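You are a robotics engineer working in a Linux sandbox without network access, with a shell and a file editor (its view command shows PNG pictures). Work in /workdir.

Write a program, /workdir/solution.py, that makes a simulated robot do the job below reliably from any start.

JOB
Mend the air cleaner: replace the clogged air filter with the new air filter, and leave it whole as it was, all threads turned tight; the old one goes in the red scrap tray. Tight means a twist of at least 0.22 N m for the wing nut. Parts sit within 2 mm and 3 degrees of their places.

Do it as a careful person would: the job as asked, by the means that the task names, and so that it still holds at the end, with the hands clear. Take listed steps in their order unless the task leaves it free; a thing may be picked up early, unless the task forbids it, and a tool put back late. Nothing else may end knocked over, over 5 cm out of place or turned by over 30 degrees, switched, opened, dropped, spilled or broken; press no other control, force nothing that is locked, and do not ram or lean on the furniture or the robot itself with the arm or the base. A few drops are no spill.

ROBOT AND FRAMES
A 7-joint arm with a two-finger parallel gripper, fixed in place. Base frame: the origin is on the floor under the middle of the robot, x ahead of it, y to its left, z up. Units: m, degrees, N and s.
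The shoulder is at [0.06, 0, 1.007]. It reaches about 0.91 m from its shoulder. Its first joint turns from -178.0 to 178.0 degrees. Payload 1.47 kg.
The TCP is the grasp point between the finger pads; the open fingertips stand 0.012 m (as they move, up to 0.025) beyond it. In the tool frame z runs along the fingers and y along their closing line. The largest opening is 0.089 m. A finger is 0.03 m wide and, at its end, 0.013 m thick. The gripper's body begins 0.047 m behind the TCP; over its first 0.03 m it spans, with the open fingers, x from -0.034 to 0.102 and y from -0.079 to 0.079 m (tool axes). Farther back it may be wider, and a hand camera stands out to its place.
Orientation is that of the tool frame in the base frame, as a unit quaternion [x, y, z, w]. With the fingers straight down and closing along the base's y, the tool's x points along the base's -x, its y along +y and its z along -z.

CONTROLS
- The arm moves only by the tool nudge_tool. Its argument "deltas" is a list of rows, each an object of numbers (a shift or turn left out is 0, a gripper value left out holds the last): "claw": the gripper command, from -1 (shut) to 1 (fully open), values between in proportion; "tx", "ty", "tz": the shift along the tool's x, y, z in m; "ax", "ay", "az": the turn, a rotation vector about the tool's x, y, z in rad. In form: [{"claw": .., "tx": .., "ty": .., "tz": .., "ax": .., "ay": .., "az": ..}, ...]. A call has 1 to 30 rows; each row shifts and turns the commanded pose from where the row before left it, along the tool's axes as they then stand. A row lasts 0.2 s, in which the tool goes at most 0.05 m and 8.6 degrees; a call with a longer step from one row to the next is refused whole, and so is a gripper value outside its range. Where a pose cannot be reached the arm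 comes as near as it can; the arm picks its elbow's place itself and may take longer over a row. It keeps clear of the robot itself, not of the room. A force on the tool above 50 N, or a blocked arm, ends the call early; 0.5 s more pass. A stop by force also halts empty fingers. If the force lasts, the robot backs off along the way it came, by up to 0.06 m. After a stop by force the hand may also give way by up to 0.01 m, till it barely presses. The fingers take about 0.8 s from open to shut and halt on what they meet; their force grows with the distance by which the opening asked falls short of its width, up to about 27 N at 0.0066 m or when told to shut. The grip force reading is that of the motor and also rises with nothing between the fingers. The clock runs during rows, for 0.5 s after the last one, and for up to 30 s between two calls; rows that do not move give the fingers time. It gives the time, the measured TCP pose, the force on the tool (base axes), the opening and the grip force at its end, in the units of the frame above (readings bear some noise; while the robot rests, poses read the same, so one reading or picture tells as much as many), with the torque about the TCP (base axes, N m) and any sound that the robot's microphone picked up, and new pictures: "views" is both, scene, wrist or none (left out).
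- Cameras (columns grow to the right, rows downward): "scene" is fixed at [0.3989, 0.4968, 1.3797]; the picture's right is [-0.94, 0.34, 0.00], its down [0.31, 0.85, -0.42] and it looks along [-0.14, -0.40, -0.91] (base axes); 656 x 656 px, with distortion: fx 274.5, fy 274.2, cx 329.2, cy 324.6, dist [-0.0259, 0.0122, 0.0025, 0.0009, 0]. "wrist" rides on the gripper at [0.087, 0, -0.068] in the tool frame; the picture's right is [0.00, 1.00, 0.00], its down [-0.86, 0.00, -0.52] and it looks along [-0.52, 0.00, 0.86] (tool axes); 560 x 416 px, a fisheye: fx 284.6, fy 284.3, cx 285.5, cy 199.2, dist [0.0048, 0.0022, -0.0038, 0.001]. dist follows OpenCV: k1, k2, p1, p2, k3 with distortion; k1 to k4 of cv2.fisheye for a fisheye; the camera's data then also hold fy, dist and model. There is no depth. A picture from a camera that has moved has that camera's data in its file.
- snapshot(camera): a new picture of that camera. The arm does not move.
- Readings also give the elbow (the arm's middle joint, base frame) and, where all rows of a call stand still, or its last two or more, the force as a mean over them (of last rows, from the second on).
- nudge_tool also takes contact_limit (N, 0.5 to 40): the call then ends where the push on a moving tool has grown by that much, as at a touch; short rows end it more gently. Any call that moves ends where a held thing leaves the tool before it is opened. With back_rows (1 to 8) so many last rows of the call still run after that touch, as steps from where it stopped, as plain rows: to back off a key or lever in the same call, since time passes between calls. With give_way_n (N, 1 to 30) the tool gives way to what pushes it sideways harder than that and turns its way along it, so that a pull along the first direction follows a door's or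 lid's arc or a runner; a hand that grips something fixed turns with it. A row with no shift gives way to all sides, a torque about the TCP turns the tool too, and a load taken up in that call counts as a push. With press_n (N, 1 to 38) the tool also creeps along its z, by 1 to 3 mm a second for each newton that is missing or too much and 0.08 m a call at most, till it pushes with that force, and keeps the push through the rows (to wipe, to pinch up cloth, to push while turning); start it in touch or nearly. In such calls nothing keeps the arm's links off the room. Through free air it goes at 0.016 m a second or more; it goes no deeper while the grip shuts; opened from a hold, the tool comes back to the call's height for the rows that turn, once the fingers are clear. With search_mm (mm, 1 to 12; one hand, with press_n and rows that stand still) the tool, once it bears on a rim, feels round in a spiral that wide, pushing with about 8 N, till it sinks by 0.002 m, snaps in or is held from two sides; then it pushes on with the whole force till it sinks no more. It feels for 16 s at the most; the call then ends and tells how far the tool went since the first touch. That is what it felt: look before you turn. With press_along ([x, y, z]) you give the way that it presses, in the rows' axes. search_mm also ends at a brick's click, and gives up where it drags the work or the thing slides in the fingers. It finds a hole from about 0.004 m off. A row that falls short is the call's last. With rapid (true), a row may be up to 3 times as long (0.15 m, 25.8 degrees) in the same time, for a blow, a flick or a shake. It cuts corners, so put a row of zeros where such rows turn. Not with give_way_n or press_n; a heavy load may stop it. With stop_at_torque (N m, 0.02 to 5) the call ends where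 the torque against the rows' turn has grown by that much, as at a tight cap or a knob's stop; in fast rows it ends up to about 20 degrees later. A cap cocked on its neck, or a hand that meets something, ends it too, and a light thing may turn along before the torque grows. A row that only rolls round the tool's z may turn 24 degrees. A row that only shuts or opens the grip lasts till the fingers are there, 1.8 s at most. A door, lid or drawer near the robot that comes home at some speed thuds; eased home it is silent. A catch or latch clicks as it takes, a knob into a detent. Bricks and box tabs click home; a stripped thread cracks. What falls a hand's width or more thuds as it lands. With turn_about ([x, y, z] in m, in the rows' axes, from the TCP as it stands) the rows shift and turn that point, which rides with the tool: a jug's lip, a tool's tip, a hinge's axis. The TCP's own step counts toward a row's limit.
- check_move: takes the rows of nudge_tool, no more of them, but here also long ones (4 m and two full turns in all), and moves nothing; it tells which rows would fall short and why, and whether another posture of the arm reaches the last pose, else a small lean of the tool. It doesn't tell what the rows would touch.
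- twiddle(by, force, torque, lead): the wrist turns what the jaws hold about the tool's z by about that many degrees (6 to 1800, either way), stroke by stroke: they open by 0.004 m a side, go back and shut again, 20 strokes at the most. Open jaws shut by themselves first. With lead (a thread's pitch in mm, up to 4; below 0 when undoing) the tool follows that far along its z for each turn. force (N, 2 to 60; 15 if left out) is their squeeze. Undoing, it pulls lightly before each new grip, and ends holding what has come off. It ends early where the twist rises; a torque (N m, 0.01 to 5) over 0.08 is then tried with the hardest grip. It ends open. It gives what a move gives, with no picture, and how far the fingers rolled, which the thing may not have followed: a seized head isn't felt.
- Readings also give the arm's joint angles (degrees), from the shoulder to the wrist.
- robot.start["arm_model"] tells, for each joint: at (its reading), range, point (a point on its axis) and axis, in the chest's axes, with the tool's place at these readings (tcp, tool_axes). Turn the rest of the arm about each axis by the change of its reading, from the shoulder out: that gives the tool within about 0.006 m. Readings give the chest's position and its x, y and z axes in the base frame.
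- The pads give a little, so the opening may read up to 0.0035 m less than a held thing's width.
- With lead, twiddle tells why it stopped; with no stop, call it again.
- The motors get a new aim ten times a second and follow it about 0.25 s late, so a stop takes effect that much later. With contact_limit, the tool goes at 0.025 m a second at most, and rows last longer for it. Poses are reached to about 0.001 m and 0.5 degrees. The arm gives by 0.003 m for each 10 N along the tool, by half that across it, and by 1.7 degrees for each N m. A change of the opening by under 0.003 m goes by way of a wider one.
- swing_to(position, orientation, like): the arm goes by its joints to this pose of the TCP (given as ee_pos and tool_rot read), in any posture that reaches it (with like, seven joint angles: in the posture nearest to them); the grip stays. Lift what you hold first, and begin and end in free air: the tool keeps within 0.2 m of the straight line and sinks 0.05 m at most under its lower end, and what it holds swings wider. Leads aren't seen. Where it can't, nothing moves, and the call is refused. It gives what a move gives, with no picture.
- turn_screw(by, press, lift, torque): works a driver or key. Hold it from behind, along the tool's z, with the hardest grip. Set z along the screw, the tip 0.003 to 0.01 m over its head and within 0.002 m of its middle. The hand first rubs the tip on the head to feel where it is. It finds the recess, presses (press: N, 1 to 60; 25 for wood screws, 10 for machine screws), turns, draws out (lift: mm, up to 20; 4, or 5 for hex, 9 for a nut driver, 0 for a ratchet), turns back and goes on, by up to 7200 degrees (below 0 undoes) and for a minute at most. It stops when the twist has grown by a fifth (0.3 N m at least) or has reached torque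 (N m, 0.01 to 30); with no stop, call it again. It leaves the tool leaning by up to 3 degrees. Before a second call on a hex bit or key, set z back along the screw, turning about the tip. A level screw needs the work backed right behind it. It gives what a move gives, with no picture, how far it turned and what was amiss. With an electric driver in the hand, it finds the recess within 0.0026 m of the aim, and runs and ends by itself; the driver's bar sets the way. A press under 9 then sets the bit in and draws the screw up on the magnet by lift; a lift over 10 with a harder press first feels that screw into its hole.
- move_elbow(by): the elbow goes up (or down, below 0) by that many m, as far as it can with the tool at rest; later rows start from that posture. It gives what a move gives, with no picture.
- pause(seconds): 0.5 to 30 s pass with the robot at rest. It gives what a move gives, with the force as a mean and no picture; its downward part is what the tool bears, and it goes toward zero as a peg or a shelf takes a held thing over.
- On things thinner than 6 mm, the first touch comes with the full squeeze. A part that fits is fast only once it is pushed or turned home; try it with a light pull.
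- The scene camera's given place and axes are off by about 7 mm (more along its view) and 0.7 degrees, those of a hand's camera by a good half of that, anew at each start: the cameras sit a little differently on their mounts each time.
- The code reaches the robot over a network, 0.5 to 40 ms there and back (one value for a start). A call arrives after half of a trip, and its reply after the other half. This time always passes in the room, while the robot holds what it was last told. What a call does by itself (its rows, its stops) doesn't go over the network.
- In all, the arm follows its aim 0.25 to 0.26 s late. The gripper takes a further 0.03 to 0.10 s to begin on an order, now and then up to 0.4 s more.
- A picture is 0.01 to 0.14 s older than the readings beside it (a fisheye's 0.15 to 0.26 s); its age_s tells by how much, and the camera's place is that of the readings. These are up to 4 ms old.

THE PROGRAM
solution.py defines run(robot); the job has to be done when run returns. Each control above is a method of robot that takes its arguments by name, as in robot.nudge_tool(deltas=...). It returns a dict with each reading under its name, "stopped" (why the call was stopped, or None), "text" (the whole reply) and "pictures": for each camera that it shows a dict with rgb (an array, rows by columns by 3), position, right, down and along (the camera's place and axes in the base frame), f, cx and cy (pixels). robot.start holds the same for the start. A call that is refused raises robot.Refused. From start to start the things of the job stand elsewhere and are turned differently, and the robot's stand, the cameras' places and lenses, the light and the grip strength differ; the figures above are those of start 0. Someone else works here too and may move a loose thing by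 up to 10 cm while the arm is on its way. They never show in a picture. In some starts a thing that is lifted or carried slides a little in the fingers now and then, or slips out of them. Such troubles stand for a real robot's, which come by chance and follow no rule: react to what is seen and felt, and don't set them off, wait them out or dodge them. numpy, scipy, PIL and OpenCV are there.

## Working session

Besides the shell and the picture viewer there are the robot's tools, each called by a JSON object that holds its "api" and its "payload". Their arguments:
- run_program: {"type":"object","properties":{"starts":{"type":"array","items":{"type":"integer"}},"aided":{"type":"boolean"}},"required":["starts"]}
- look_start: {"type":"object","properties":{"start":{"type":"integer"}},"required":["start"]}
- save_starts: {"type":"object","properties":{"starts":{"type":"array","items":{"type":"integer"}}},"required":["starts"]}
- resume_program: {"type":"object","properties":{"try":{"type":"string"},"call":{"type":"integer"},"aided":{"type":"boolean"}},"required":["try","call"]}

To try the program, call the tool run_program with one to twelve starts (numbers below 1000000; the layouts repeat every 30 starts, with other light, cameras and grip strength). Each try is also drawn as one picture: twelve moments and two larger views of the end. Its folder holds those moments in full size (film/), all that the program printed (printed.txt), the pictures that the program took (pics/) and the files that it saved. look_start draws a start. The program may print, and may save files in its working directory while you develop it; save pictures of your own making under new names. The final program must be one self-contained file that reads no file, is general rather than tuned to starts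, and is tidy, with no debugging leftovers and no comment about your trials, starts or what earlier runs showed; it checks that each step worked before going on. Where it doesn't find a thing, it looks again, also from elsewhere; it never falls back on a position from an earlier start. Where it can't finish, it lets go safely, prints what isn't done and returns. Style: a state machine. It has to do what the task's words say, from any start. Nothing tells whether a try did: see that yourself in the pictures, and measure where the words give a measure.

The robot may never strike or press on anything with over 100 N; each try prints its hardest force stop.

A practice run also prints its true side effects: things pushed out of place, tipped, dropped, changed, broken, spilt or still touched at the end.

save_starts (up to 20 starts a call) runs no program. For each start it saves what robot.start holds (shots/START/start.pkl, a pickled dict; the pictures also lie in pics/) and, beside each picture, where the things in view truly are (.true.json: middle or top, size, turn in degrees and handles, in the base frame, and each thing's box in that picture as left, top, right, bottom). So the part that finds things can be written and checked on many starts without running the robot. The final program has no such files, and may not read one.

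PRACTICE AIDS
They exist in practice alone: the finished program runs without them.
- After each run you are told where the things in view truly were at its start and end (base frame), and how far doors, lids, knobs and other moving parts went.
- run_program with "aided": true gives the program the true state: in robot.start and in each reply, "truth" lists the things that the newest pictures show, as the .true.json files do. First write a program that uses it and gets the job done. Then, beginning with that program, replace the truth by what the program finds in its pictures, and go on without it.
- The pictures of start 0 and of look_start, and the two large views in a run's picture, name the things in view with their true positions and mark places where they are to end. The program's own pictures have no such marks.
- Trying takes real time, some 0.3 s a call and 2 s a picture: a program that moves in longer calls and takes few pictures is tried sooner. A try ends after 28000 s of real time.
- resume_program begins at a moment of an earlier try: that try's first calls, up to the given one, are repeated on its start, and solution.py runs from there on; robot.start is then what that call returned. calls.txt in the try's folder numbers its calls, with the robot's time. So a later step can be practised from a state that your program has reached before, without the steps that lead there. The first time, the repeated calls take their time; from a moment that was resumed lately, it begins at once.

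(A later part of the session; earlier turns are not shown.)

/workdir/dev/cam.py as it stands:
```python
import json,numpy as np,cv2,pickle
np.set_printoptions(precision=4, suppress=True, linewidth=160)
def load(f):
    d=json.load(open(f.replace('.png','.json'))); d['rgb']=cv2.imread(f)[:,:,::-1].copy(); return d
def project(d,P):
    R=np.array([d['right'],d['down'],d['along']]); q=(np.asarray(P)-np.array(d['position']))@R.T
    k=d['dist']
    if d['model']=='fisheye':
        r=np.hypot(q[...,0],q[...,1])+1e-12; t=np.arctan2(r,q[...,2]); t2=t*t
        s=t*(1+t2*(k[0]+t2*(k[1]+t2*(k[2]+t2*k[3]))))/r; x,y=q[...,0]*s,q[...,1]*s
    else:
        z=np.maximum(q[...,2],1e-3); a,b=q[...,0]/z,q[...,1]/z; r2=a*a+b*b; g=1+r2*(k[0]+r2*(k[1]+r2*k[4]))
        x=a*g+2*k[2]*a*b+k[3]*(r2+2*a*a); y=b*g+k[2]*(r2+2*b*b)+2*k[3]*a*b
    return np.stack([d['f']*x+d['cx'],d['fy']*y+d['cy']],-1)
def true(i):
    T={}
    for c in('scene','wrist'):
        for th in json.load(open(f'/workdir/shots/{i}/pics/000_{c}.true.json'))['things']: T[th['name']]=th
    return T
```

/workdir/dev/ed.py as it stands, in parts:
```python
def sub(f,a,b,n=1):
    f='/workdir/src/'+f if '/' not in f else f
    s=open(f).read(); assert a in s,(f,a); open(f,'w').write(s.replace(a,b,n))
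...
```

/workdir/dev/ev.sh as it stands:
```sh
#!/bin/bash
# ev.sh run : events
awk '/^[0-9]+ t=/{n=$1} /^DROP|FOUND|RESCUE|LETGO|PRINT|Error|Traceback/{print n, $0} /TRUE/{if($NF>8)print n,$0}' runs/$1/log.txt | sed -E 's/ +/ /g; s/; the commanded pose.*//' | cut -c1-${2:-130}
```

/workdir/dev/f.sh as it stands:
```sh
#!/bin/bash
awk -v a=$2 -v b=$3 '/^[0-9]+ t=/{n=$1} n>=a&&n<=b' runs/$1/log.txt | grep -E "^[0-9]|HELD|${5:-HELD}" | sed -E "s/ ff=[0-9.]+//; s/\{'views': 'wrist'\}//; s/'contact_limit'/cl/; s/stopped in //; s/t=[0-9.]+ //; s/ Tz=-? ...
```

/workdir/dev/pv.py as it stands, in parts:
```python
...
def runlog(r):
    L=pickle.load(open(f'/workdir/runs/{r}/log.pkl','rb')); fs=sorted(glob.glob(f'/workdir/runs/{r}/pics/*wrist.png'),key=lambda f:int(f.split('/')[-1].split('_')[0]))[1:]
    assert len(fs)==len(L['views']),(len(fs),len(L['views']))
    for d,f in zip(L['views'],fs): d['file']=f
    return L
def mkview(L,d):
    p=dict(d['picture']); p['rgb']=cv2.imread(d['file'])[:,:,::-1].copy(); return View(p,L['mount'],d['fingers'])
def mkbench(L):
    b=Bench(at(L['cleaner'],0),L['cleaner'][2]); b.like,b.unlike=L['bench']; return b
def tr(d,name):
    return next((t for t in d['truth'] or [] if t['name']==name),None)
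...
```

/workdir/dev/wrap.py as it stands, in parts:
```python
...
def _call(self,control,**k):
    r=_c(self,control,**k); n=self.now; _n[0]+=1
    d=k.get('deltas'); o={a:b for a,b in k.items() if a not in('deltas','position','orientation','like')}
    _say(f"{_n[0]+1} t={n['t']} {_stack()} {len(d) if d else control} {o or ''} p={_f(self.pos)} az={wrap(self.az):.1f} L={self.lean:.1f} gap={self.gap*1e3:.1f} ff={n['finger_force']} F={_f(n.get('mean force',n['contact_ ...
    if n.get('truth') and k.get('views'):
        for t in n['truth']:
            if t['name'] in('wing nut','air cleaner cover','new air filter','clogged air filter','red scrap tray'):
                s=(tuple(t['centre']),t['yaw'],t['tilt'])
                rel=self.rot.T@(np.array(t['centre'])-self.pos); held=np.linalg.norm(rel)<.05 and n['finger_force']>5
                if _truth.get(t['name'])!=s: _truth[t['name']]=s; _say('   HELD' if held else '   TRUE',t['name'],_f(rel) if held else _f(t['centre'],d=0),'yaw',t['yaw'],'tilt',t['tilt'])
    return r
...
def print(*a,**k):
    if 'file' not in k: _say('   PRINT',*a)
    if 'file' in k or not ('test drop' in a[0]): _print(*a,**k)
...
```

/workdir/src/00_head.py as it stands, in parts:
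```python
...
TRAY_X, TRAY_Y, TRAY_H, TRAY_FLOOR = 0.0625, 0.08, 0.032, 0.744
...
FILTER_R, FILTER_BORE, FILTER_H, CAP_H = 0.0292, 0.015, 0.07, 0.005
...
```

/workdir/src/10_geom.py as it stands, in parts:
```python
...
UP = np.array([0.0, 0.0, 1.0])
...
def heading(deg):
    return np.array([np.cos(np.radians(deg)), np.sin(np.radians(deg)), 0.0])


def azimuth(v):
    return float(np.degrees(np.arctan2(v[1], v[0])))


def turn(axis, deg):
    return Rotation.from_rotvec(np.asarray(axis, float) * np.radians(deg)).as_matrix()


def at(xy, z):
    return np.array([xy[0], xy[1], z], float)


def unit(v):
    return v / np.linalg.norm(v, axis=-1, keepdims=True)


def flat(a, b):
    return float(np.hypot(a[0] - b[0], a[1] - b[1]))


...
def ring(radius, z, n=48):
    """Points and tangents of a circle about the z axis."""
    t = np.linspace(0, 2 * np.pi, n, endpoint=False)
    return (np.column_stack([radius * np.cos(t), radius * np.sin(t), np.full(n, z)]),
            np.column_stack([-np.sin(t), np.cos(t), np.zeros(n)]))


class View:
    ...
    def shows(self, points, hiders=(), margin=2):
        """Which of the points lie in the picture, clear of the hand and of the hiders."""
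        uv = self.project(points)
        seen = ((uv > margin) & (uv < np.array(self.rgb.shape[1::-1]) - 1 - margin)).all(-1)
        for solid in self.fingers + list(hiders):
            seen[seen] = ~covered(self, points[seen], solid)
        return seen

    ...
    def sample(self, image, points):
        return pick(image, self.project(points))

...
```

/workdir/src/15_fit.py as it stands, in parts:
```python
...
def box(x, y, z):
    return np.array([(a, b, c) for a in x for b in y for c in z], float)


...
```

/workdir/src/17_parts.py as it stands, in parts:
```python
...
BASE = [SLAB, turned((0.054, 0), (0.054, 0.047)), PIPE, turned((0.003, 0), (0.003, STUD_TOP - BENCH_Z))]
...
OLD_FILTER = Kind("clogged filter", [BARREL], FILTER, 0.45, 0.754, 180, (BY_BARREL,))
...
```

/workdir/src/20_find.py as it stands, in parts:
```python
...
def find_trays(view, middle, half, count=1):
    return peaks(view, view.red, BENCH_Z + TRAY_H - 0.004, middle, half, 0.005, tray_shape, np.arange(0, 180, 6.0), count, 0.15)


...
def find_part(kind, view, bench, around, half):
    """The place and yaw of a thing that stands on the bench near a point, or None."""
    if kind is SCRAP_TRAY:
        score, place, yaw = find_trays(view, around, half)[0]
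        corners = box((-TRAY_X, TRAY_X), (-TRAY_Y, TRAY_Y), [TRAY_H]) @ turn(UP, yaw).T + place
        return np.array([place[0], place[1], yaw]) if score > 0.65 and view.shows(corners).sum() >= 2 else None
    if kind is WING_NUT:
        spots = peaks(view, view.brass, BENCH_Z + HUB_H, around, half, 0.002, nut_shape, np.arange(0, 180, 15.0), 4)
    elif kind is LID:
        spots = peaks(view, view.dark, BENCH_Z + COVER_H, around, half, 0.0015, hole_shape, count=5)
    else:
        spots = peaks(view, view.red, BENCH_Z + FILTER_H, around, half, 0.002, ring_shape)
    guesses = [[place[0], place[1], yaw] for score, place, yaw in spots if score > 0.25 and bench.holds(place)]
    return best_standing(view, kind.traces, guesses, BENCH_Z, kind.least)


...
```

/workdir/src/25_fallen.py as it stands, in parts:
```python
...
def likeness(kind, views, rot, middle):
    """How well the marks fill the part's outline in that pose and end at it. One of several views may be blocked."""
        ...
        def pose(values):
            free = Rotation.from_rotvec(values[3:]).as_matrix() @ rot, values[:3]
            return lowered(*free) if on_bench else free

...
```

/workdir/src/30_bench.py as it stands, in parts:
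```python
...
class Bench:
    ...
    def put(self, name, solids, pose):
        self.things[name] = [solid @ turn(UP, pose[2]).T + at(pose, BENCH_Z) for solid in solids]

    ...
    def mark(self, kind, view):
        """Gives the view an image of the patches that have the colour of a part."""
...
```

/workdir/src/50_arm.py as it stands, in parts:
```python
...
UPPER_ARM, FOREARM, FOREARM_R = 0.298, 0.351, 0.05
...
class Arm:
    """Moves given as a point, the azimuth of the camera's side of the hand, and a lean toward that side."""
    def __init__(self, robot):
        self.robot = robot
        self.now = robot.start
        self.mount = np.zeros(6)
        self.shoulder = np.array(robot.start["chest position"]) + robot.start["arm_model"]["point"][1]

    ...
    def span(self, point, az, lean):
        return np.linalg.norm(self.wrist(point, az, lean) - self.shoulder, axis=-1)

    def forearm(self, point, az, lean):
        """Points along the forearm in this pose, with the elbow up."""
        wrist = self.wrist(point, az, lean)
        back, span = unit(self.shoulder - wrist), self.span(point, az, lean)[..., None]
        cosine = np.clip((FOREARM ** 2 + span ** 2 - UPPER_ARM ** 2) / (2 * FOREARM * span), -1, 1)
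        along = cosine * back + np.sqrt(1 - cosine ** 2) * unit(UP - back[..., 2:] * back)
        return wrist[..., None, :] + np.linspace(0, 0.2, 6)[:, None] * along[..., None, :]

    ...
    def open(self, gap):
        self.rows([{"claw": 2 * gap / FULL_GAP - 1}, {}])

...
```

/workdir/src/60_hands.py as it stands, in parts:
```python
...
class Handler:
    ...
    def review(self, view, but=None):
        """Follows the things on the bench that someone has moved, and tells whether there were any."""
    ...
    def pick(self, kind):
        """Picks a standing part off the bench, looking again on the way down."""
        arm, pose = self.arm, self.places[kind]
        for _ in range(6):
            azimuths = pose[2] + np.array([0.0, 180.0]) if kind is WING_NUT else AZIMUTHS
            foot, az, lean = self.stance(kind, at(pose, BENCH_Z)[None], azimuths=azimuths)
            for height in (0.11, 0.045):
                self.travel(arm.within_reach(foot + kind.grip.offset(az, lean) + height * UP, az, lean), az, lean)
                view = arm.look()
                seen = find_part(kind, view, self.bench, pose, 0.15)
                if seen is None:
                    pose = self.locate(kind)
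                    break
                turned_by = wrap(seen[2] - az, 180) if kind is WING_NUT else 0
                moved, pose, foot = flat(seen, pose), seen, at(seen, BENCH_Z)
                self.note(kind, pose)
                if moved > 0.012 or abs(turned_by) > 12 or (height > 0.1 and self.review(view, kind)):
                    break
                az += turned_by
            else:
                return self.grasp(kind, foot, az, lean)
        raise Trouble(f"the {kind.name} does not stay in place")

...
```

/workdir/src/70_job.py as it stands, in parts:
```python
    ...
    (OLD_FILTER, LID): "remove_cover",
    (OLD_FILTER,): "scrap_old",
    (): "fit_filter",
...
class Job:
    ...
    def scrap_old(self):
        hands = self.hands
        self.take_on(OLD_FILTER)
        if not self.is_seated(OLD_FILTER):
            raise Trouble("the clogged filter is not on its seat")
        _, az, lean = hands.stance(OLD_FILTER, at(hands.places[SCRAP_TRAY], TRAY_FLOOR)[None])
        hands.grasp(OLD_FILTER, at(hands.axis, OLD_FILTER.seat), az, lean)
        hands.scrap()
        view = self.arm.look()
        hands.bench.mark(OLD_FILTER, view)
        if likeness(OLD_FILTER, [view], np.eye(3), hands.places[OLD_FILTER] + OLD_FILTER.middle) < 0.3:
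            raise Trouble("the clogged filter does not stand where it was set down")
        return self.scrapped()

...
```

```bash
cd /workdir && cat > /tmp/t40.py <<'EOF'
exec(open('/workdir/dev/pv.py').read())
from multiprocessing import Pool
def one(r):
    r=r[5:]; L=runlog(r); out=[]
    T=None
    for d in L['views'][7:]:
        if tr(d,'red scrap tray'): T=tr(d,'red scrap tray')
        if T is None: T=next(tr(d,'red scrap tray') for d in L['views'] if tr(d,'red scrap tray'))
        if not(d['where'].endswith('pick') or 'carry' in d['where'] or 'look_round' in d['where']): continue
        v=mkview(L,d); p=np.array(T['centre'])
        score,place,yaw=find_trays(v,p,.16)[0]
        pts=box(np.linspace(-TRAY_X,TRAY_X,7),np.linspace(-TRAY_Y,TRAY_Y,7),[TRAY_H])@turn(UP,yaw).T+place
        corners = box((-TRAY_X, TRAY_X), (-TRAY_Y, TRAY_Y), [TRAY_H]) @ turn(UP, yaw).T + place
        out.append((r,d['call'],d['where'].split('/')[0],'scrap' in d['where'].split('/')[1:],round(score,2),int(v.shows(corners).sum()),round(float(v.shows(pts).mean()),2),round(flat(place,p)*1e3)))
    return out
with Pool(8) as P: R=sum(P.map(one,sys.argv[1:]),[])
pickle.dump(R,open('/tmp/t40.pkl','wb'))
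print(len(R))
print('false',[x for x in R if x[4]>.6 and x[7]>20])
print('scrap',sorted([(x[4:]) for x in R if x[3]]))
EOF
nproc; time python3 /tmp/t40.py runs/022_* runs/023_* runs/025_*
```

```text
2
842
false [('022_start60', 115, 'unscrew', False, 0.72, 2, 0.51, 27), ('022_start60', 136, 'remove_cover', False, 0.84, 3, 0.92, 25), ('022_start60', 236, 'fit_cover', False, 0.66, 3, 0.78, 25), ('022_start60', 249, 'start_nut', False, 0.61, 2, 0.76, 25), ('022_start61', 180, 'fit_filter', False, 0.68, 3, 0.88, 29), ('022_start61', 182, 'fit_filter', False, 0.67, 2, 0.49, 25), ('022_start61', 213, 'fit_cover', False, 0.66, 3, 0.71, 29), ('022_start62', 187, 'fit_filter', False, 0.74, 2, 0.47, 76), ('022_start62', 189, 'fit_filter', False, 0.81, 2, 0.45, 25), ('022_start62', 190, 'fit_filter', False, 0.81, 2, 0.45, 25), ('022_start63', 181, 'fit_filter', False, 0.65, 2, 0.82, 25), ('022_start63', 183, 'fit_filter', False, 0.7, 2, 0.63, 47), ('022_start63', 254, 'start_nut', False, 0.73, 2, 0.49, 21), ('022_start64', 184, 'fit_filter', False, 0.75, 2, 0.69, 22), ('022_start64', 260, 'start_nut', False, 0.78, 2, 0.53, 21), ('022_start65', 178, 'fit_filter', False, 0.67, 3, 0.92, 25), ('022_start65', 180, 'fit_filter', False, 0.78, 1, 0.35, 21), ('022_start66', 187, 'fit_filter', False, 0.67, 3, 0.92, 22), ('022_start66', 189, 'fit_filter', False, 0.72, 1, 0.43, 29), ('022_start67', 159, 'remove_cover', False, 0.73, 1, 0.45, 32), ('022_start68', 187, 'fit_filter', False, 0.66, 2, 0.69, 32), ('022_start68', 189, 'fit_filter', False, 0.74, 2, 0.47, 30), ('022_start68', 256, 'fit_cover', False, 0.69, 2, 0.67, 21), ('022_start69', 213, 'fit_cover', False, 0.63, 3, 0.86, 36), ('022_start69', 215, 'fit_cover', False, 0.91, 1, 0.39, 34), ('022_start69', 227, 'fit_cover', False, 0.65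, 2, 0.51, 79), ('022_start70', 173, 'fit_filter', False, 0.64, 1, 0.37, 55), ('022_start70', 201, 'fit_cover', False, 0.64, 2, 0.76, 64), ('022_start70', 203, 'fit_cover', False, 0.63, 1, 0.45, 50), ('022_start71', 247, 'start_nut', False, 0.65, 2, 0.47, 95), ('022_start71', 268, 'recover', False, 0.7, 2, 0.47, 30), ('022_start71', 273, 'start_nut', False, 0.65, 2, 0.47, 95), ('022_start71', 294, 'recover', False, 0.7, 1, 0.47, 81), ('022_start71', 296, 'recover', False, 0.67, 2, 0.49, 35), ('022_start71', 335, 'recover', False, 0.68, 2, 0.47, 76), ('022_start71', 337, 'recover', False, 0.7, 2, 0.47, 30), ('022_start71', 367, 'recover', False, 0.69, 2, 0.51, 82), ('022_start71', 374, 'start_nut', False, 0.74, 2, 0.45, 85), ('023_start72', 187, 'fit_filter', False, 0.88, 2, 0.45, 25), ('023_start75', 179, 'fit_filter', False, 0.86, 3, 0.57, 25), ('023_start76', 210, 'fit_cover', False, 0.8, 1, 0.45, 27), ('023_start77', 193, 'fit_cover', False, 0.7, 2, 0.86, 35), ('023_start77', 194, 'fit_cover', False, 0.68, 3, 0.92, 35), ('023_start78', 112, 'unscrew', False, 0.81, 4, 1.0, 21), ('023_start78', 132, 'remove_cover', False, 0.63, 2, 0.51, 38), ('023_start78', 192, 'fit_cover', False, 0.71, 1, 0.47, 82), ('023_start78', 206, 'fit_cover', False, 0.8, 2, 0.53, 21), ('023_start78', 218, 'start_nut', False, 0.72, 1, 0.43, 29), ('023_start79', 147, 'remove_cover', False, 0.91, 2, 0.47, 21), ('023_start79', 211, 'fit_cover', False, 0.71, 2, 0.49, 57), ('023_start79', 212, 'fit_cover', False, 0.62, 2, 0.49, 57), ('023_start80', 138, 'recover', False, 0.72, 3, 0.47, 25), ('023_start80', 205, 'fit_filter', False, 0.86, 2, 0.47, 25), ('023_start80', 267, 'start_nut', False, 0.78, 1, 0.49, 25), ('023_start81', 117, 'unscrew', False, 0.88, 2, 0.78, 21), ('023_start81', 136, 'remove_cover',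 False, 0.82, 3, 0.92, 21), ('023_start81', 198, 'fit_cover', False, 0.65, 3, 0.88, 32), ('023_start81', 200, 'fit_cover', False, 0.81, 1, 0.35, 30), ('023_start82', 143, 'remove_cover', False, 0.78, 1, 0.43, 27), ('023_start82', 177, 'fit_filter', False, 0.8, 3, 0.59, 25), ('023_start83', 156, 'remove_cover', False, 0.83, 1, 0.41, 29), ('025_start73', 255, 'fit_cover', False, 0.61, 2, 0.47, 45), ('025_start73', 296, 'start_nut', False, 0.65, 2, 0.51, 74), ('025_start73', 297, 'start_nut', False, 0.65, 2, 0.51, 74), ('025_start73', 315, 'recover', False, 0.66, 2, 0.51, 88), ('025_start73', 338, 'start_nut', False, 0.72, 2, 0.45, 21), ('025_start74', 164, 'recover', False, 0.64, 2, 0.45, 25), ('025_start74', 204, 'fit_filter', False, 0.66, 3, 0.98, 27), ('025_start84', 140, 'remove_cover', False, 0.83, 4, 1.0, 25), ('025_start84', 201, 'fit_cover', False, 0.7, 2, 0.47, 86), ('025_start84', 202, 'fit_cover', False, 0.7, 2, 0.47, 86), ('025_start84', 203, 'fit_cover', False, 0.7, 2, 0.47, 86), ('025_start84', 204, 'fit_cover', False, 0.7, 2, 0.47, 86), ('025_start84', 205, 'fit_cover', False, 0.71, 2, 0.47, 86), ('025_start84', 206, 'fit_cover', False, 0.7, 2, 0.47, 86), ('025_start84', 214, 'recover', False, 0.7, 2, 0.49, 70), ('025_start84', 216, 'recover', False, 0.82, 1, 0.61, 25), ('025_start84', 221, 'fit_cover', False, 0.7, 2, 0.47, 86), ('025_start84', 222, 'fit_cover', False, 0.7, 2, 0.47, 86), ('025_start84', 223, 'fit_cover', False, 0.7, 2, 0.47, 86), ('025_start84', 224, 'fit_cover', False, 0.7, 2, 0.47, 86), ('025_start84', 225, 'fit_cover', False, 0.7, 2, 0.47, 86), ('025_start84', 226, 'fit_cover', False, 0.7, 2, 0.47, 86), ('025_start84', 234, 'recover', False, 0.72, 2, 0.45, 74), ('025_start84', 236, 'recover', False, 0.8, 1, 0.61, 25), ('025_start84', 241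, 'fit_cover', False, 0.7, 2, 0.47, 86), ('025_start84', 242, 'fit_cover', False, 0.7, 2, 0.47, 86), ('025_start84', 243, 'fit_cover', False, 0.7, 2, 0.47, 86), ('025_start84', 244, 'fit_cover', False, 0.7, 2, 0.47, 86), ('025_start84', 245, 'fit_cover', False, 0.7, 2, 0.47, 86), ('025_start84', 246, 'fit_cover', False, 0.7, 2, 0.47, 86), ('025_start84', 254, 'recover', False, 0.74, 2, 0.49, 74), ('025_start84', 256, 'recover', False, 0.83, 1, 0.57, 25), ('025_start84', 261, 'fit_cover', False, 0.7, 2, 0.47, 86), ('025_start84', 262, 'fit_cover', False, 0.71, 2, 0.47, 86), ('025_start84', 263, 'fit_cover', False, 0.71, 2, 0.47, 86), ('025_start84', 264, 'fit_cover', False, 0.7, 2, 0.47, 86), ('025_start84', 265, 'fit_cover', False, 0.71, 2, 0.47, 86), ('025_start84', 266, 'fit_cover', False, 0.71, 2, 0.47, 86), ('025_start85', 121, 'unscrew', False, 0.71, 2, 0.49, 25), ('025_start85', 144, 'remove_cover', False, 0.79, 2, 0.45, 27), ('025_start85', 145, 'remove_cover', False, 0.79, 2, 0.45, 27), ('025_start85', 186, 'fit_filter', False, 0.67, 2, 0.43, 34), ('025_start85', 187, 'fit_filter', False, 0.67, 2, 0.43, 34), ('025_start85', 249, 'start_nut', False, 0.74, 2, 0.49, 22), ('025_start86', 185, 'fit_filter', False, 0.84, 2, 0.45, 34), ('025_start86', 187, 'fit_filter', False, 0.83, 3, 0.47, 32), ('025_start87', 171, 'fit_filter', False, 0.79, 2, 0.47, 35), ('025_start87', 228, 'start_nut', False, 0.64, 2, 0.51, 29), ('025_start89', 172, 'fit_filter', False, 0.79, 3, 0.65, 25), ('025_start89', 174, 'fit_filter', False, 0.66, 1, 0.45, 46), ('025_start89', 228, 'start_nut', False, 0.63, 2, 0.82, 21), ('025_start89', 230, 'start_nut', False, 0.69, 2, 0.57, 46), ('025_start90', 132, 'unscrew', False, 0.95, 2, 0.55, 21), ('025_start90', 289, 'recover', False, 0.68, 3, 0.92,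 25), ('025_start91', 155, 'remove_cover', False, 0.94, 2, 0.86, 21), ('025_start91', 190, 'fit_filter', False, 0.71, 3, 0.88, 25), ('025_start91', 215, 'fit_cover', False, 0.72, 1, 0.69, 27), ('025_start92', 144, 'unscrew', False, 0.68, 1, 0.39, 36), ('025_start92', 211, 'fit_filter', False, 0.78, 1, 0.69, 36), ('025_start92', 224, 'fit_filter', False, 0.75, 3, 0.88, 22), ('025_start93', 202, 'recover', False, 0.99, 0, 0.51, 38), ('025_start93', 260, 'recover', False, 0.83, 2, 0.53, 29), ('025_start93', 409, 'recover', False, 0.83, 2, 0.51, 25)]
scrap [(0.91, 3, 0.73, 0), (0.94, 3, 0.78, 0), (0.96, 3, 0.71, 0), (0.96, 3, 0.73, 0), (0.97, 3, 0.69, 0), (0.97, 3, 0.86, 0), (0.98, 3, 0.67, 0), (0.98, 3, 0.71, 0), (0.98, 3, 0.71, 0), (0.98, 3, 0.76, 0), (0.98, 3, 0.78, 0), (0.99, 3, 0.71, 0), (0.99, 3, 0.71, 0), (0.99, 3, 0.71, 0), (0.99, 3, 0.71, 0), (0.99, 3, 0.73, 0), (0.99, 3, 0.73, 0), (0.99, 3, 0.73, 0), (0.99, 3, 0.73, 0), (0.99, 3, 0.76, 0), (0.99, 3, 0.76, 0), (0.99, 3, 0.76, 0), (0.99, 3, 0.78, 0), (0.99, 3, 0.78, 0), (0.99, 3, 0.78, 0), (0.99, 3, 0.78, 0), (0.99, 3, 0.78, 0), (0.99, 3, 0.8, 0), (0.99, 3, 0.8, 0), (0.99, 3, 0.8, 0), (0.99, 3, 0.8, 0), (0.99, 3, 0.82, 0), (0.99, 3, 0.84, 0), (1.0, 3, 0.71, 0), (1.0, 3, 0.76, 0), (1.0, 3, 0.78, 0), (1.0, 3, 0.82, 0), (1.0, 3, 0.82, 0)]
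real	1m30.608s
user	2m44.364s
sys	0m2.753s
```

```bash
cd /workdir && cat > /tmp/t41.py <<'EOF'
exec(open('/workdir/dev/pv.py').read())
import re
for r in sys.argv[1:]:
    r=r[5:]; L=runlog(r); b=mkbench(L); b.put('cleaner',BASE,L['cleaner'])
    for d in L['views']:
        if d['where']=='scrap_old':
            v=mkview(L,d); t=tr(d,'clogged air filter'); c=np.array(t['centre'])
            b.mark(OLD_FILTER,v)
            cap=v.sample(v.marks,np.vstack([ring(r_,0)[0] for r_ in (.019,.022,.025)])+c+[0,0,.035]).mean()
            tray=np.array(tr(d,'red scrap tray')['centre'])
            l=[round(likeness(OLD_FILTER,[v],np.eye(3),c+o),2) for o in [0]+[.003*heading(a) for a in (0,90,180,270)]]
            print(r[-2:],'cap',round(float(cap),2),'like',l[0],min(l),end=' | ')
EOF
python3 /tmp/t41.py runs/022_* runs/023_* runs/025_*; grep -n "scrap_old" runs/025_start92/log.txt | tail -12 | cut -c1-200; grep "clogged" runs/025_start92/log.txt | tail -8
```

```text
60 cap 1.0 like 0.79 0.4 | 61 cap 1.0 like 0.86 0.38 | 62 cap 1.0 like 0.7 0.35 | 63 cap 1.0 like 0.87 0.38 | 64 cap 1.0 like 0.8 0.34 | 65 cap 1.0 like 0.9 0.46 | 66 cap 1.0 like 0.83 0.41 | 67 cap 1.0 like 0.82 0.33 | 68 cap 1.0 like 0.79 0.44 | 69 cap 1.0 like 0.84 0.44 | 70 cap 1.0 like 0.87 0.41 | 71 cap 1.0 like 0.9 0.4 | 72 cap 0.9 like 0.6 0.32 | 75 cap 1.0 like 0.67 0.34 | 76 cap 1.0 like 0.92 0.45 | 77 cap 1.0 like 0.85 0.45 | 78 cap 1.0 like 0.73 0.36 | 79 cap 1.0 like 0.73 0.34 | 80 cap 1.0 like 0.84 0.48 | 81 cap 1.0 like 0.65 0.31 | 82 cap 1.0 like 0.85 0.39 | 83 cap 1.0 like 0.89 0.47 | 73 cap 1.0 like 0.92 0.44 | 74 cap 1.0 like 0.83 0.35 | 84 cap 1.0 like 0.92 0.46 | 85 cap 1.0 like 0.66 0.3 | 86 cap 1.0 like 0.84 0.36 | 87 cap 1.0 like 0.82 0.38 | 88 cap 1.0 like 0.83 0.38 | 89 cap 1.0 like 0.61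 0.27 | 90 cap 1.0 like 0.78 0.38 | 91 cap 1.0 like 0.89 0.4 | 92 cap 0.69 like 0.42 0.18 | 249:187 t=326.2 scrap_old/grasp/lift/rise/go/go 5  p=[251.7 506.0 941.3] az=45.0 L=0.2 gap=56.8 ff=28.3 F=[0.1 -0.1 -0.5] Tz=0.0 q3=53 q7=38  
250:188 t=327.0 scrap_old/grasp/lift/check_hold/look 1 {'views': 'wrist'} p=[251.8 506.0 941.1] az=45.0 L=0.2 gap=56.8 ff=27.6 F=[0.2 0.1 -0.5] Tz=0.0 q3=53 q7=38  
253:189 t=330.8 scrap_old/scrap/carry/travel/go/go 10  p=[390.1 328.5 939.7] az=45.0 L=-0.5 gap=56.8 ff=27.0 F=[0.0 -0.4 -0.5] Tz=-0.02 q3=49 q7=1  
254:190 t=331.5 scrap_old/scrap/carry/check_hold/look 1 {'views': 'wrist'} p=[390.0 328.7 939.7] az=45.2 L=-0.5 gap=56.8 ff=27.6 F=[-0.1 0.2 -0.8] Tz=-0.01 q3=49 q7=1  
257:191 t=336.9 scrap_old/scrap/set_down/travel/feel 22 {'contact_limit': 5.0} p=[388.1 328.3 831.0] az=45.0 L=-0.2 gap=56.8 ff=27.5 F=[-0.8 0.3 0.2] Tz=-0.01 q3=47 q7=12  
258:192 t=337.6 scrap_old/scrap/set_down/check_hold/look 1 {'views': 'wrist'} p=[388.1 328.2 831.1] az=45.0 L=-0.2 gap=56.8 ff=27.5 F=[-0.3 0.1 -0.7] Tz=0.0 q3=47 q7=12  
261:193 t=341.1 scrap_old/scrap/set_down/feel 23 {'contact_limit': 2.0} p=[387.7 327.8 808.1] az=45.2 L=-1.0 gap=56.8 ff=27.8 F=[-0.1 -0.5 0.3] Tz=-0.01 q3=44 q7=15 STOP stopped in row 14: the force o
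262:194 t=342.3 scrap_old/scrap/set_down/release/open 2  p=[387.7 327.8 808.1] az=45.2 L=-1.0 gap=74.5 ff=0.0 F=[0.3 0.4 -0.1] Tz=0.01 q3=44 q7=15  
263:195 t=344.0 scrap_old/scrap/set_down/release/rise/feel 6 {'contact_limit': 12.0} p=[387.6 327.0 833.6] az=45.2 L=-1.1 gap=74.5 ff=0.0 F=[-0.5 0.1 0.9] Tz=-0.01 q3=47 q7=12  
264:196 t=345.8 scrap_old/scrap/set_down/release/rise/go/go 6  p=[388.0 327.3 939.9] az=45.0 L=-1.2 gap=74.5 ff=0.1 F=[-0.3 0.2 0.5] Tz=-0.05 q3=50 q7=2  
265:197 t=346.5 scrap_old/look 1 {'views': 'wrist'} p=[388.1 327.3 939.7] az=45.0 L=-1.2 gap=74.5 ff=0.1 F=[0.2 0.1 -0.2] Tz=0.0 q3=50 q7=2  
267:   PRINT scrap_old: the clogged filter does not stand where it was set down
   TRUE clogged air filter [251 506 789] yaw -45.0 tilt 0
   HELD clogged air filter [0.2 -0.0 28.8] yaw -45.0 tilt 0
   HELD clogged air filter [0.1 0.0 29.1] yaw -45.0 tilt 0
   HELD clogged air filter [0.4 -0.2 28.7] yaw -45.0 tilt 0
   HELD clogged air filter [-0.1 0.2 29.1] yaw -45.0 tilt 0
   TRUE clogged air filter [388 328 779] yaw -45.0 tilt 0
   PRINT scrap_old: the clogged filter does not stand where it was set down
   FOUND clogged filter [389 321 781] tilt 15 toward 103 merit 0.6 from axis 230
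```

```bash
cd /workdir && cat > /tmp/e1.py <<'EOF'
exec(open('/workdir/dev/ed.py').read())
sub('20_find.py',"if score > 0.65 and view.shows(corners).sum() >= 2 else None","if score > 0.8 and view.shows(corners).sum() >= 3 else None")
sub('60_hands.py',"""        for _ in range(6):
            azimuths = pose[2]""","""        for attempt in range(6):
            azimuths = pose[2]""")
sub('60_hands.py',"(height > 0.1 and self.review(view, kind))","(height > 0.1 and attempt < 2 and self.review(view, kind))")
sub('70_job.py',"""        if likeness(OLD_FILTER, [view], np.eye(3), hands.places[OLD_FILTER] + OLD_FILTER.middle) < 0.3:
""","""        if view.sample(view.marks, ring(0.022, FILTER_H)[0] + hands.places[OLD_FILTER]).mean() < 0.4:
""")
EOF
python3 /tmp/e1.py; for r in runs/022_* runs/023_* runs/025_*; do e=$(dev/ev.sh ${r#runs/} 100 | grep -vE "mended|slipped out|TRUE" | cut -d' ' -f2- | tr '\n' ';' | cut -c1-520); [ -n "$e" ] && echo "${r#runs/}: $e"; done
```

```text
022_start61: PRINT start_nut: the wing nut is not in the fingers;FOUND wing nut [631 354 750] tilt 2 toward -113 merit 0.81 from axis 121;
022_start63: PRINT tighten: the wing nut is not on the stud;
022_start68: FOUND cover [203 -741 767] tilt 4 toward -30 merit 0.75 from axis 159;
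022_start71: PRINT start_nut: the wing nut is not in the fingers;FOUND wing nut [362 547 749] tilt 0 toward -178 merit 0.7 from axis 149;FOUND wing nut [338 563 746] tilt 124 toward 159 merit 0.78 from axis 121;RESCUE wing nut grip 1 against 139 lean 15 gap 9.2;FOUND wing nut [335 561 747] tilt 96 toward 68 merit 0.88 from axis 119;RESCUE wing nut grip 1 against 0 lean 0 gap 13.6;LETGO lean 0 of 0;FOUND wing nut [357 547 747] tilt 95 toward 80 merit 0.87 from axis 145;RESCUE wing nut grip 1 against 96 lean 0 gap 37.4;LETGO lean
023_start72: PRINT scrap_old: the clogged filter does not stand where it was set down;FOUND clogged filter [504 503 780] tilt 3 toward 66 merit 0.45 from axis 187;
023_start73: FOUND clogged filter [565 360 796] tilt 67 toward 141 merit 0.55 from axis 87;FOUND clogged filter [565 360 795] tilt 63 toward 139 merit 0.52 from axis 86;RESCUE clogged filter grip 0 against 63 lean 0 gap 57.6;LETGO lean 0 of 63;FOUND clogged filter [509 421 772] tilt 88 toward 30 merit 0.77 from axis 168;FOUND wing nut [923 98 755] tilt 101 toward 4 merit 0.33 from axis 358;FOUND wing nut [983 58 755] tilt 149 toward 169 merit 0.3 from axis 430;FOUND wing nut [681 191 747] tilt 57 toward 169 merit 0.33 from axis
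023_start74: PRINT scrap_old: something is in the way of the clogged filter;PRINT putting down: something is in the way of the clogged filter;FOUND clogged filter [743 91 772] tilt 0 toward -153 merit 0.61 from axis 282;PRINT recover: the fingers struck something at the clogged filter;FOUND clogged filter [771 78 772] tilt 0 toward 159 merit 0.58 from axis 280;RESCUE clogged filter grip 0 against 5 lean 5 gap 56.7;LETGO lean 0 of 5;FOUND clogged filter [641 -10 778] tilt 0 toward -42 merit 0.84 from axis 172;
023_start80: PRINT remove_cover: the cover is not on its seat;FOUND cover [615 -279 816] tilt 2 toward 171 merit 0.63 from axis 0;RESCUE cover grip 0 against -2 lean 0 gap 37.8;LETGO lean 20 of -2;FOUND cover [550 -542 769] tilt 1 toward 97 merit 0.81 from axis 270;
025_start74: FOUND cover [663 -182 817] tilt 4 toward -15 merit 0.55 from axis 3;RESCUE cover grip 0 against 4 lean 0 gap 37.9;LETGO lean 15 of 4;
025_start84: PRINT fit_cover: the cover does not stay in place;PRINT fit_cover: the cover does not stay in place;PRINT fit_cover: the cover does not stay in place;PRINT fit_cover: the cover does not stay in place;PRINT Not done: stopped at the step 'recover'. On the cleaner: new filter.;
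025_start92: PRINT scrap_old: the clogged filter does not stand where it was set down;FOUND clogged filter [389 321 781] tilt 15 toward 103 merit 0.6 from axis 230;
025_start93: FOUND cover [488 487 769] tilt 173 toward 100 merit 0.7 from axis 288;RESCUE cover grip 2 against 153 lean -20 gap 7.4;PRINT recover: something is in the way of the cover;RESCUE cover grip 2 against 153 lean 69 gap 7.0;PRINT _lift2: the hand is held back;PRINT park: something is in the hand's way;FOUND cover [400 438 783] tilt 123 toward 21 merit 0.07 from axis 246;FOUND cover [107 429 797] tilt 48 toward 115 merit 0.31 from axis 222;FOUND cover [88 413 778] tilt 137 toward -28 merit 0.26 from axis 247;FOUND cover 
```

```bash
cd /workdir && cat dev/inject.py; dev/ev.sh 025_start93 110 | head -14; dev/f.sh 025_start93 140 185 150 | cut -c1-150
```

```text
# ---- practice: let go of parts on purpose at awkward spots
_rng=[None]; _done=set()
_carry=Handler.carry
def _carry2(self,foot,az,lean):
    arm,hold=self.arm,self.hold
    if _rng[0] is None: _rng[0]=np.random.default_rng(int(abs(self.axis[0])*1e8)%100000+SEED)
    rng=_rng[0]; back=flat(foot,self.axis)<0.01; key=(hold.kind.name,back)
    if not hold.fallen and key not in _done and key in DROPS:
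        _done.add(key); lo,hi=DROPS[key]; d=rng.uniform(lo,hi)
        other=arm.pos if back else foot; way=heading(azimuth(at(other,0)-self.axis)); v=-way if back else way
        p=at(self.tcp_for(self.axis+way*d,arm.az),CARRY_Z)
        if d<0.006:
            p=self.tcp_for(at(self.axis+way*d,STUD_TOP+rng.uniform(.005,.04)),arm.az); self.travel(arm.within_reach(p,arm.az,lean),arm.az,lean)
            arm.robot.nudge_tool(deltas=[{'claw':2*(arm.gap+0.009)/FULL_GAP-1},{},{}])
        else:
            self.travel(arm.within_reach(p-v*min(0.04,0.04 if back else d),arm.az,lean),arm.az,lean)
            rows=arm.line(arm.within_reach(p+v*0.02,arm.az,lean),arm.az,lean,0.021); rows[min(1,len(rows)-1) if back or d>.03 else 0]['claw']=2*(arm.gap+0.009)/FULL_GAP-1
            arm.robot.nudge_tool(deltas=rows+[{}]*3)
        _n[0]+=1; arm.rows([{}]); _say('DROP',key,round(d*1e3)); raise Slip('test drop')
    return _carry(self,foot,az,lean)
Handler.carry=_carry2
150 PRINT remove_cover: a part slipped out of the fingers
155 TRUE air cleaner cover [490 484 767] yaw -131.0 tilt 180
159 FOUND cover [488 487 769] tilt 173 toward 100 merit 0.7 from axis 288
167 RESCUE cover grip 2 against 153 lean -20 gap 7.4
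170 TRUE air cleaner cover [486 482 920] yaw -134.0 tilt 175
175 TRUE air cleaner cover [418 692 965] yaw 98.0 tilt 89
177 TRUE air cleaner cover [416 700 825] yaw 99.0 tilt 89
178 PRINT recover: something is in the way of the cover
178 RESCUE cover grip 2 against 153 lean 69 gap 7.0
179 PRINT _lift2: the hand is held back
182 TRUE air cleaner cover [417 695 964] yaw 98.0 tilt 89
183 PRINT park: something is in the hand's way
192 TRUE air cleaner cover [954 1549 27] yaw -32.0 tilt 180
196 FOUND cover [400 438 783] tilt 123 toward 21 merit 0.07 from axis 246
140 grasp/travel/feel 10 {cl: 5.0} p=[229.9 615.0 893.8] az=-179.9 L=-5.0 gap=20.1 F=[-0.2 0.2 0.2] q3=38 q7=-88 
141 grasp/open 2 p=[229.7 615.4 894.3] az=-179.9 L=-5.0 gap=60.1 F=[0.2 -0.1 0.1] q3=38 q7=-88 
142 grasp/settle/go 3 p=[230.4 615.1 881.5] az=-179.9 L=-5.2 gap=60.1 F=[0.1 -0.0 -0.1] q3=37 q7=-88 
143 grasp/feel 7 {cl: 3.0} p=[229.3 613.2 853.9] az=179.8 L=-5.0 gap=60.1 F=[-0.1 0.4 0.6] q3=36 q7=-86 
144 grasp/settle 3 p=[230.1 614.3 854.2] az=179.8 L=-5.0 gap=60.1 F=[0.2 0.3 -0.3] q3=36 q7=-86 
145 grasp/shut 3 p=[230.1 614.5 854.2] az=179.8 L=-5.0 gap=36.8 F=[-0.1 0.1 -0.1] q3=36 q7=-86 
146 grasp/look 1 p=[230.1 614.5 854.2] az=179.8 L=-5.0 gap=36.8 F=[-0.1 0.0 -0.0] q3=36 q7=-86 
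 HELD air cleaner cover [3.5 -0.5 39.0] yaw -180.0 tilt 0
147 grasp/lift/rise/feel 6 {cl: 12.0} p=[230.1 614.9 879.9] az=179.8 L=-5.0 gap=36.8 F=[-1.0 -0.1 -1.7] q3=37 q7=-87 
148 grasp/lift/rise/go/go 5 p=[230.2 615.9 938.7] az=179.8 L=-5.0 gap=36.8 F=[-0.0 -0.6 -0.8] q3=38 q7=-89 
149 grasp/lift/check_hold/look 1 p=[230.2 615.9 938.6] az=179.8 L=-5.0 gap=36.8 F=[0.4 0.2 -0.6] q3=38 q7=-89 
 HELD air cleaner cover [3.7 0.1 39.4] yaw -180.0 tilt 0
150 park/carry/travel/go/go 12 p=[506.0 535.5 940.6] az=179.8 L=-4.9 gap=0.1 F=[0.8 -0.3 0.4] q3=32 q7=-118 STOP row 12: the held thing left the tool
151 withdraw/open 2 p=[504.8 536.3 940.8] az=179.8 L=-4.9 gap=14.7 F=[-0.1 -0.1 -0.1] q3=32 q7=-118 
152 search/look_round/travel/go/go 12 p=[230.7 611.1 938.7] az=179.9 L=-4.9 gap=14.7 F=[-0.3 -0.0 -0.0] q3=38 q7=-90 
153 search/look_round/travel/go/go 11 p=[229.7 617.3 940.4] az=129.0 L=30.0 gap=14.7 F=[-0.4 0.2 0.1] q3=45 q7=-64 
154 search/look_round/travel/go/go 11 p=[474.8 572.0 964.1] az=129.0 L=30.0 gap=14.7 F=[0.2 -0.3 0.2] q3=38 q7=-78 
155 search/look_round/look 1 p=[474.8 572.0 964.1] az=129.0 L=30.0 gap=14.7 F=[-0.0 -0.2 -0.2] q3=38 q7=-78 
156 search/look_round/go/go 13 p=[505.8 614.5 965.9] az=54.1 L=18.2 gap=14.7 F=[0.0 0.2 -0.2] q3=11 q7=3 
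157 search/look_round/look 1 p=[505.8 614.4 965.9] az=54.1 L=18.2 gap=14.7 F=[-0.1 0.1 -0.3] q3=11 q7=3 
158 search/look_round/go/go 13 p=[475.7 572.2 966.0] az=-21.1 L=29.8 gap=14.7 F=[-0.0 -0.1 -0.1] q3=-14 q7=85 
159 search/look_round/look 1 p=[475.7 572.2 966.2] az=-21.1 L=29.8 gap=14.7 F=[-0.1 0.3 -0.1] q3=-14 q7=85 
160 rescue/open 2 p=[475.7 572.2 966.2] az=-21.1 L=29.8 gap=22.0 F=[-0.4 0.0 0.3] q3=-14 q7=85 
161 rescue/travel/go/go 11 p=[228.5 616.0 941.8] az=-21.1 L=29.8 gap=22.0 F=[-0.3 0.1 0.1] q3=-11 q7=108 
162 rescue/travel/go/go 20 p=[220.9 576.7 938.4] az=99.7 L=-19.9 gap=22.0 F=[0.2 -0.2 -0.1] q3=14 q7=-18 
163 rescue/travel/go/go 10 p=[431.5 490.1 939.3] az=99.7 L=-19.9 gap=22.0 F=[0.2 0.1 -0.0] q3=10 q7=-38 
164 rescue/travel/feel 13 {cl: 5.0} p=[436.6 500.5 876.1] az=100.1 L=-20.1 gap=22.0 F=[0.1 0.3 0.3] q3=10 q7=-37 
165 rescue/settle/go 3 p=[434.7 497.4 877.1] az=99.6 L=-19.7 gap=22.0 F=[-0.3 -0.1 -0.4] q3=10 q7=-36 
166 rescue/feel 22 {cl: 2.0} p=[437.8 473.9 815.4] az=99.5 L=-20.1 gap=22.0 F=[-0.1 0.8 -0.6] q3=10 q7=-35 
167 rescue/shut 3 p=[437.9 473.6 814.1] az=100.1 L=-20.1 gap=7.4 F=[-0.0 -0.1 -0.1] q3=10 q7=-35 
168 rescue/lift/rise/feel 6 {cl: 12.0} p=[437.4 474.3 840.1] az=100.1 L=-20.4 gap=7.4 F=[0.0 -0.6 -1.1] q3=10 q7=-35 
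169 rescue/lift/rise/go/go 7 p=[437.6 474.2 963.8] az=100.1 L=-20.4 gap=7.4 F=[-0.3 -0.4 -0.2] q3=10 q7=-40 
170 rescue/lift/check_hold/look 1 p=[437.6 474.2 963.7] az=100.1 L=-20.4 gap=7.4 F=[0.4 0.1 -1.1] q3=10 q7=-40 
171 park/carry/travel/go/go 5 p=[377.3 515.2 966.3] az=99.9 L=-20.2 gap=7.4 F=[-0.5 0.1 -0.7] q3=11 q7=-34 
172 park/carry/travel/go/go 16 p=[437.7 614.8 964.8] az=15.1 L=35.1 gap=7.0 F=[0.5 0.4 -0.6] q3=-14 q7=65 
173 park/carry/travel/go/go 7 p=[354.1 708.8 963.5] az=15.1 L=35.1 gap=7.0 F=[-0.3 0.2 -0.8] q3=-11 q7=68 
174 park/carry/travel/go/go 7 p=[362.4 728.9 965.4] az=14.8 L=69.9 gap=7.0 F=[0.2 -0.1 -0.7] q3=-34 q7=101 
175 park/carry/check_hold/look 1 p=[362.5 728.9 965.7] az=14.8 L=69.9 gap=7.0 F=[-0.2 0.3 -0.7] q3=-34 q7=101 
176 park/set_down/travel/feel 30 {cl: 5.0} p=[360.5 736.3 827.4] az=15.3 L=69.9 gap=7.0 F=[0.1 -0.8 -0.8] q3=-34 q7=112 
177 park/set_down/check_hold/look 1 p=[360.5 736.2 827.1] az=15.3 L=69.9 gap=7.0 F=[0.1 0.1 -1.0] q3=-34 q7=112 
178 park/set_down/feel 28 {cl: 2.0} p=[359.8 737.2 827.8] az=15.2 L=69.5 gap=7.0 F=[0.3 -0.1 -1.1] q3=-34 q7=112 STOP row 7: the arm was blocked (uppe
179 lift/rise/feel 6 {cl: 12.0} p=[360.2 738.9 835.2] az=15.1 L=69.5 gap=7.0 F=[0.3 -0.7 0.2] q3=-34 q7=112 STOP row 1: the arm was blocked (upper arm
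180 park/carry/travel/go 7 p=[360.9 729.7 956.7] az=15.2 L=70.0 gap=7.0 F=[0.2 0.1 -0.4] q3=-34 q7=102 
181 park/carry/travel/go 3 p=[362.6 731.6 965.5] az=15.1 L=70.1 gap=7.0 F=[-0.2 0.2 -0.6] q3=-34 q7=101 
182 park/carry/check_hold/look 1 p=[362.3 731.7 965.6] az=15.1 L=70.1 gap=7.0 F=[0.3 -0.2 -0.7] q3=-34 q7=101 
183 park/set_down/travel/feel 30 {cl: 5.0} p=[357.9 736.5 843.2] az=15.4 L=69.9 gap=6.7 F=[-0.5 1.2 -1.0] q3=-34 q7=112 STOP row 30: the arm was block
184 lower/feel 16 {cl: 2.0} p=[352.0 741.3 846.7] az=15.7 L=69.7 gap=6.7 F=[0.2 -0.3 -1.3] q3=-34 q7=112 STOP row 7: the arm was blocked (upper arm on
185 withdraw/open 2 p=[352.2 741.3 846.6] az=15.8 L=69.6 gap=21.8 F=[0.1 0.1 -0.9] q3=-34 q7=112 
```

```bash
cd /workdir && sed -n '173,180p' runs/025_start93/calls.txt | cut -c1-260; cp solution.py /tmp/solution_logging_prev.py; cat > solution.py <<'EOF'
import numpy as np
from scipy.spatial.transform import Rotation
def run(robot):
    def show(r): print(r['ee_pos'], r['elbow'], r['joint angles'], r['stopped'])
    r=robot.pause(seconds=0.5); show(r)
    r=robot.move_elbow(by=0.2); show(r); print(r['text'][:300])
    for k in range(4):
        R=Rotation.from_quat(r['tool_rot']).as_matrix(); d=R.T@[0,0,-0.005]
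        r=robot.nudge_tool(deltas=[dict(tx=d[0],ty=d[1],tz=d[2])]*8,contact_limit=3.0); show(r)
        if r['stopped']: break
EOF
```

```text
173 322.4 s nudge_tool
174 324.4 s nudge_tool
175 325.1 s nudge_tool
176 332.3 s nudge_tool
177 333.0 s nudge_tool
178 334.9 s nudge_tool
179 335.6 s nudge_tool
180 339.3 s nudge_tool
```

{"api": "resume_program", "payload": {"try": "025_start93", "call": 175}}

```text
start 93: the program ran to its end; ended at 337 s after 6 calls; force stops 0; side effects: ac cover is still touched; cleaner leaflet is still touched; picture: runs/026_start93/film.png
truly, at the start (base frame, m): new air filter middle [0.373, 0.597, 0.775], turned 151.0 degrees; air cleaner cover middle [0.23, 0.615, 0.814], turned 180.0 degrees; wing nut middle [0.23, 0.615, 0.851], turned 180.0 degrees; scrap top [0.03, 0.621, 0.744], turned 168.0 degrees; air cleaner leaflet middle [0.23, 0.374, 0.873], turned 180.0 degrees
truly, at the end (base frame, m): new air filter middle [0.374, 0.599, 0.775], turned 151.0 degrees; air cleaner cover middle [0.419, 0.696, 0.814], turned 102.0 degrees; clogged air filter middle [0.23, 0.615, 0.789], turned 180.0 degrees; oil plunger middle [0.594, 0.68, 0.756], turned 180.0 degrees; rotor screw middle [0.632, 0.68, 0.755], turned 180.0 degrees; rotor screw middle [0.668, 0.68, 0.755], turned 180.0 degrees; short socket wrench middle [0.62, 0.55, 0.807], turned -90.0 degrees; rotor screw middle [0.704, 0.68, 0.755], turned 180.0 degrees; red scrap tray middle [0.03, 0.621, 0.756], turned 168.0 degrees; air cleaner leaflet middle [0.23, 0.374, 0.873], turned 180.0 degrees
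[0.3626, 0.7289, 0.9677] [0.0536, 0.271, 1.13] [97.1, 56.7, -33.4, 62.8, -52.2, 46.9, 101.1] None
[0.3626, 0.729, 0.968] [0.0689, 0.266, 1.1373] [93.5, 55.1, -26.0, 62.1, -58.9, 49.7, 102.9] None
t: 328.1
ee_pos: [0.3626, 0.729, 0.968]
tool_rot: [0.814, 0.106, 0.566, -0.074]
contact_force: [0.0, -0.1, -1.8]
ft_torque: [0.04, 0.08, -0.02]
finger_gap: 0.0078
finger_force: 28.0
joint angles: [93.5, 55.1, -26.0, 62.1, -58.9, 49.7, 102.9]
elbow: [0.0689, 0.266, 1.1373]
out of reach, approached as
[0.3625, 0.7285, 0.9288] [0.0686, 0.2741, 1.1228] [93.7, 58.3, -26.6, 62.7, -59.9, 48.3, 106.9] None
[0.3621, 0.7309, 0.8893] [0.0665, 0.2832, 1.1006] [93.4, 62.6, -26.8, 61.0, -60.3, 47.7, 110.0] None
[0.3615, 0.7299, 0.8492] [0.0668, 0.2888, 1.0777] [93.3, 67.0, -27.1, 59.5, -60.8, 47.0, 113.3] None
[0.3614, 0.7304, 0.8131] [0.0687, 0.2926, 1.054] [92.7, 71.6, -27.1, 56.6, -60.8, 46.7, 115.8] None
```

```bash
cd /workdir && cat > /tmp/t42.py <<'EOF'
exec(open('/workdir/dev/pv.py').read()); exec(open('/workdir/src/50_arm.py').read())
import json
a=Arm.__new__(Arm); a.shoulder=np.array([0.06,0,1.007])
for p,e in (((0.3626,0.7289,0.9677),(0.0536,0.271,1.13)),((0.3614,0.7304,0.8131),(0.0687,0.2926,1.054))):
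    p=np.array(p); f=a.forearm(p,15,70); w=f[0]; d=unit(f[1]-f[0]); print(w,a.span(p,15,70),w+d*FOREARM,e,np.linalg.norm(np.array(e)-w))
for s in range(30):
    fs=glob.glob(f'/workdir/shots/{s}/pics/*scene*.true.json')
    if not fs: continue
    T=json.load(open(fs[0])); T=T if isinstance(T,list) else T.get('things',T)
    l=[t for t in T if 'leaflet' in t['name']]; c=[t for t in T if t['name']=='air cleaner cover']; y=[t for t in T if t['name']=='red scrap tray']
    if l and c and y:
        l,c,y=l[0],c[0],y[0]
        if s==0: print(l)
        yaw=azimuth(np.array(y['centre'])-c['centre']); yaw=c['yaw']+90*round((yaw-c['yaw'])/90); R=turn(UP,yaw)
        print(s,((np.array(l['centre'])-at(c['centre'],0))@R).round(3),l['size'],'shoulder',((a.shoulder-c['centre'])@R)[:2].round(2),end=' | ')
EOF
python3 /tmp/t42.py; cp /tmp/solution_logging_prev.py solution.py
```

```text
[0.1527 0.5956 1.0379] 0.6035102670505484 [0.101  0.2636 1.1397] (0.0536, 0.271, 1.13) 0.3516071776541538
[0.1576 0.5971 0.8996] 0.6145145227996812 [0.1073 0.2893 1.0606] (0.0687, 0.2926, 1.054) 0.3528127890637014
2 [0.014 0.204 0.873] [0.42, 0.193, 0.265] shoulder [ 0.22 -0.49] | 4 [-0.053  0.194  0.873] [0.42, 0.193, 0.265] shoulder [ 0.12 -0.49] | 9 [-0.013  0.227  0.873] [0.42, 0.193, 0.265] shoulder [0.23 0.55] | 10 [0.018 0.232 0.873] [0.42, 0.193, 0.265] shoulder [0.29 0.57] | 11 [0.    0.241 0.873] [0.42, 0.193, 0.265] shoulder [0.17 0.62] | 13 [-0.007  0.222  0.873] [0.42, 0.193, 0.265] shoulder [0.19 0.62] | 16 [0.077 0.227 0.873] [0.42, 0.193, 0.265] shoulder [0.29 0.57] | 27 [0.059 0.231 0.873] [0.42, 0.193, 0.265] shoulder [0.22 0.62] | 
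```

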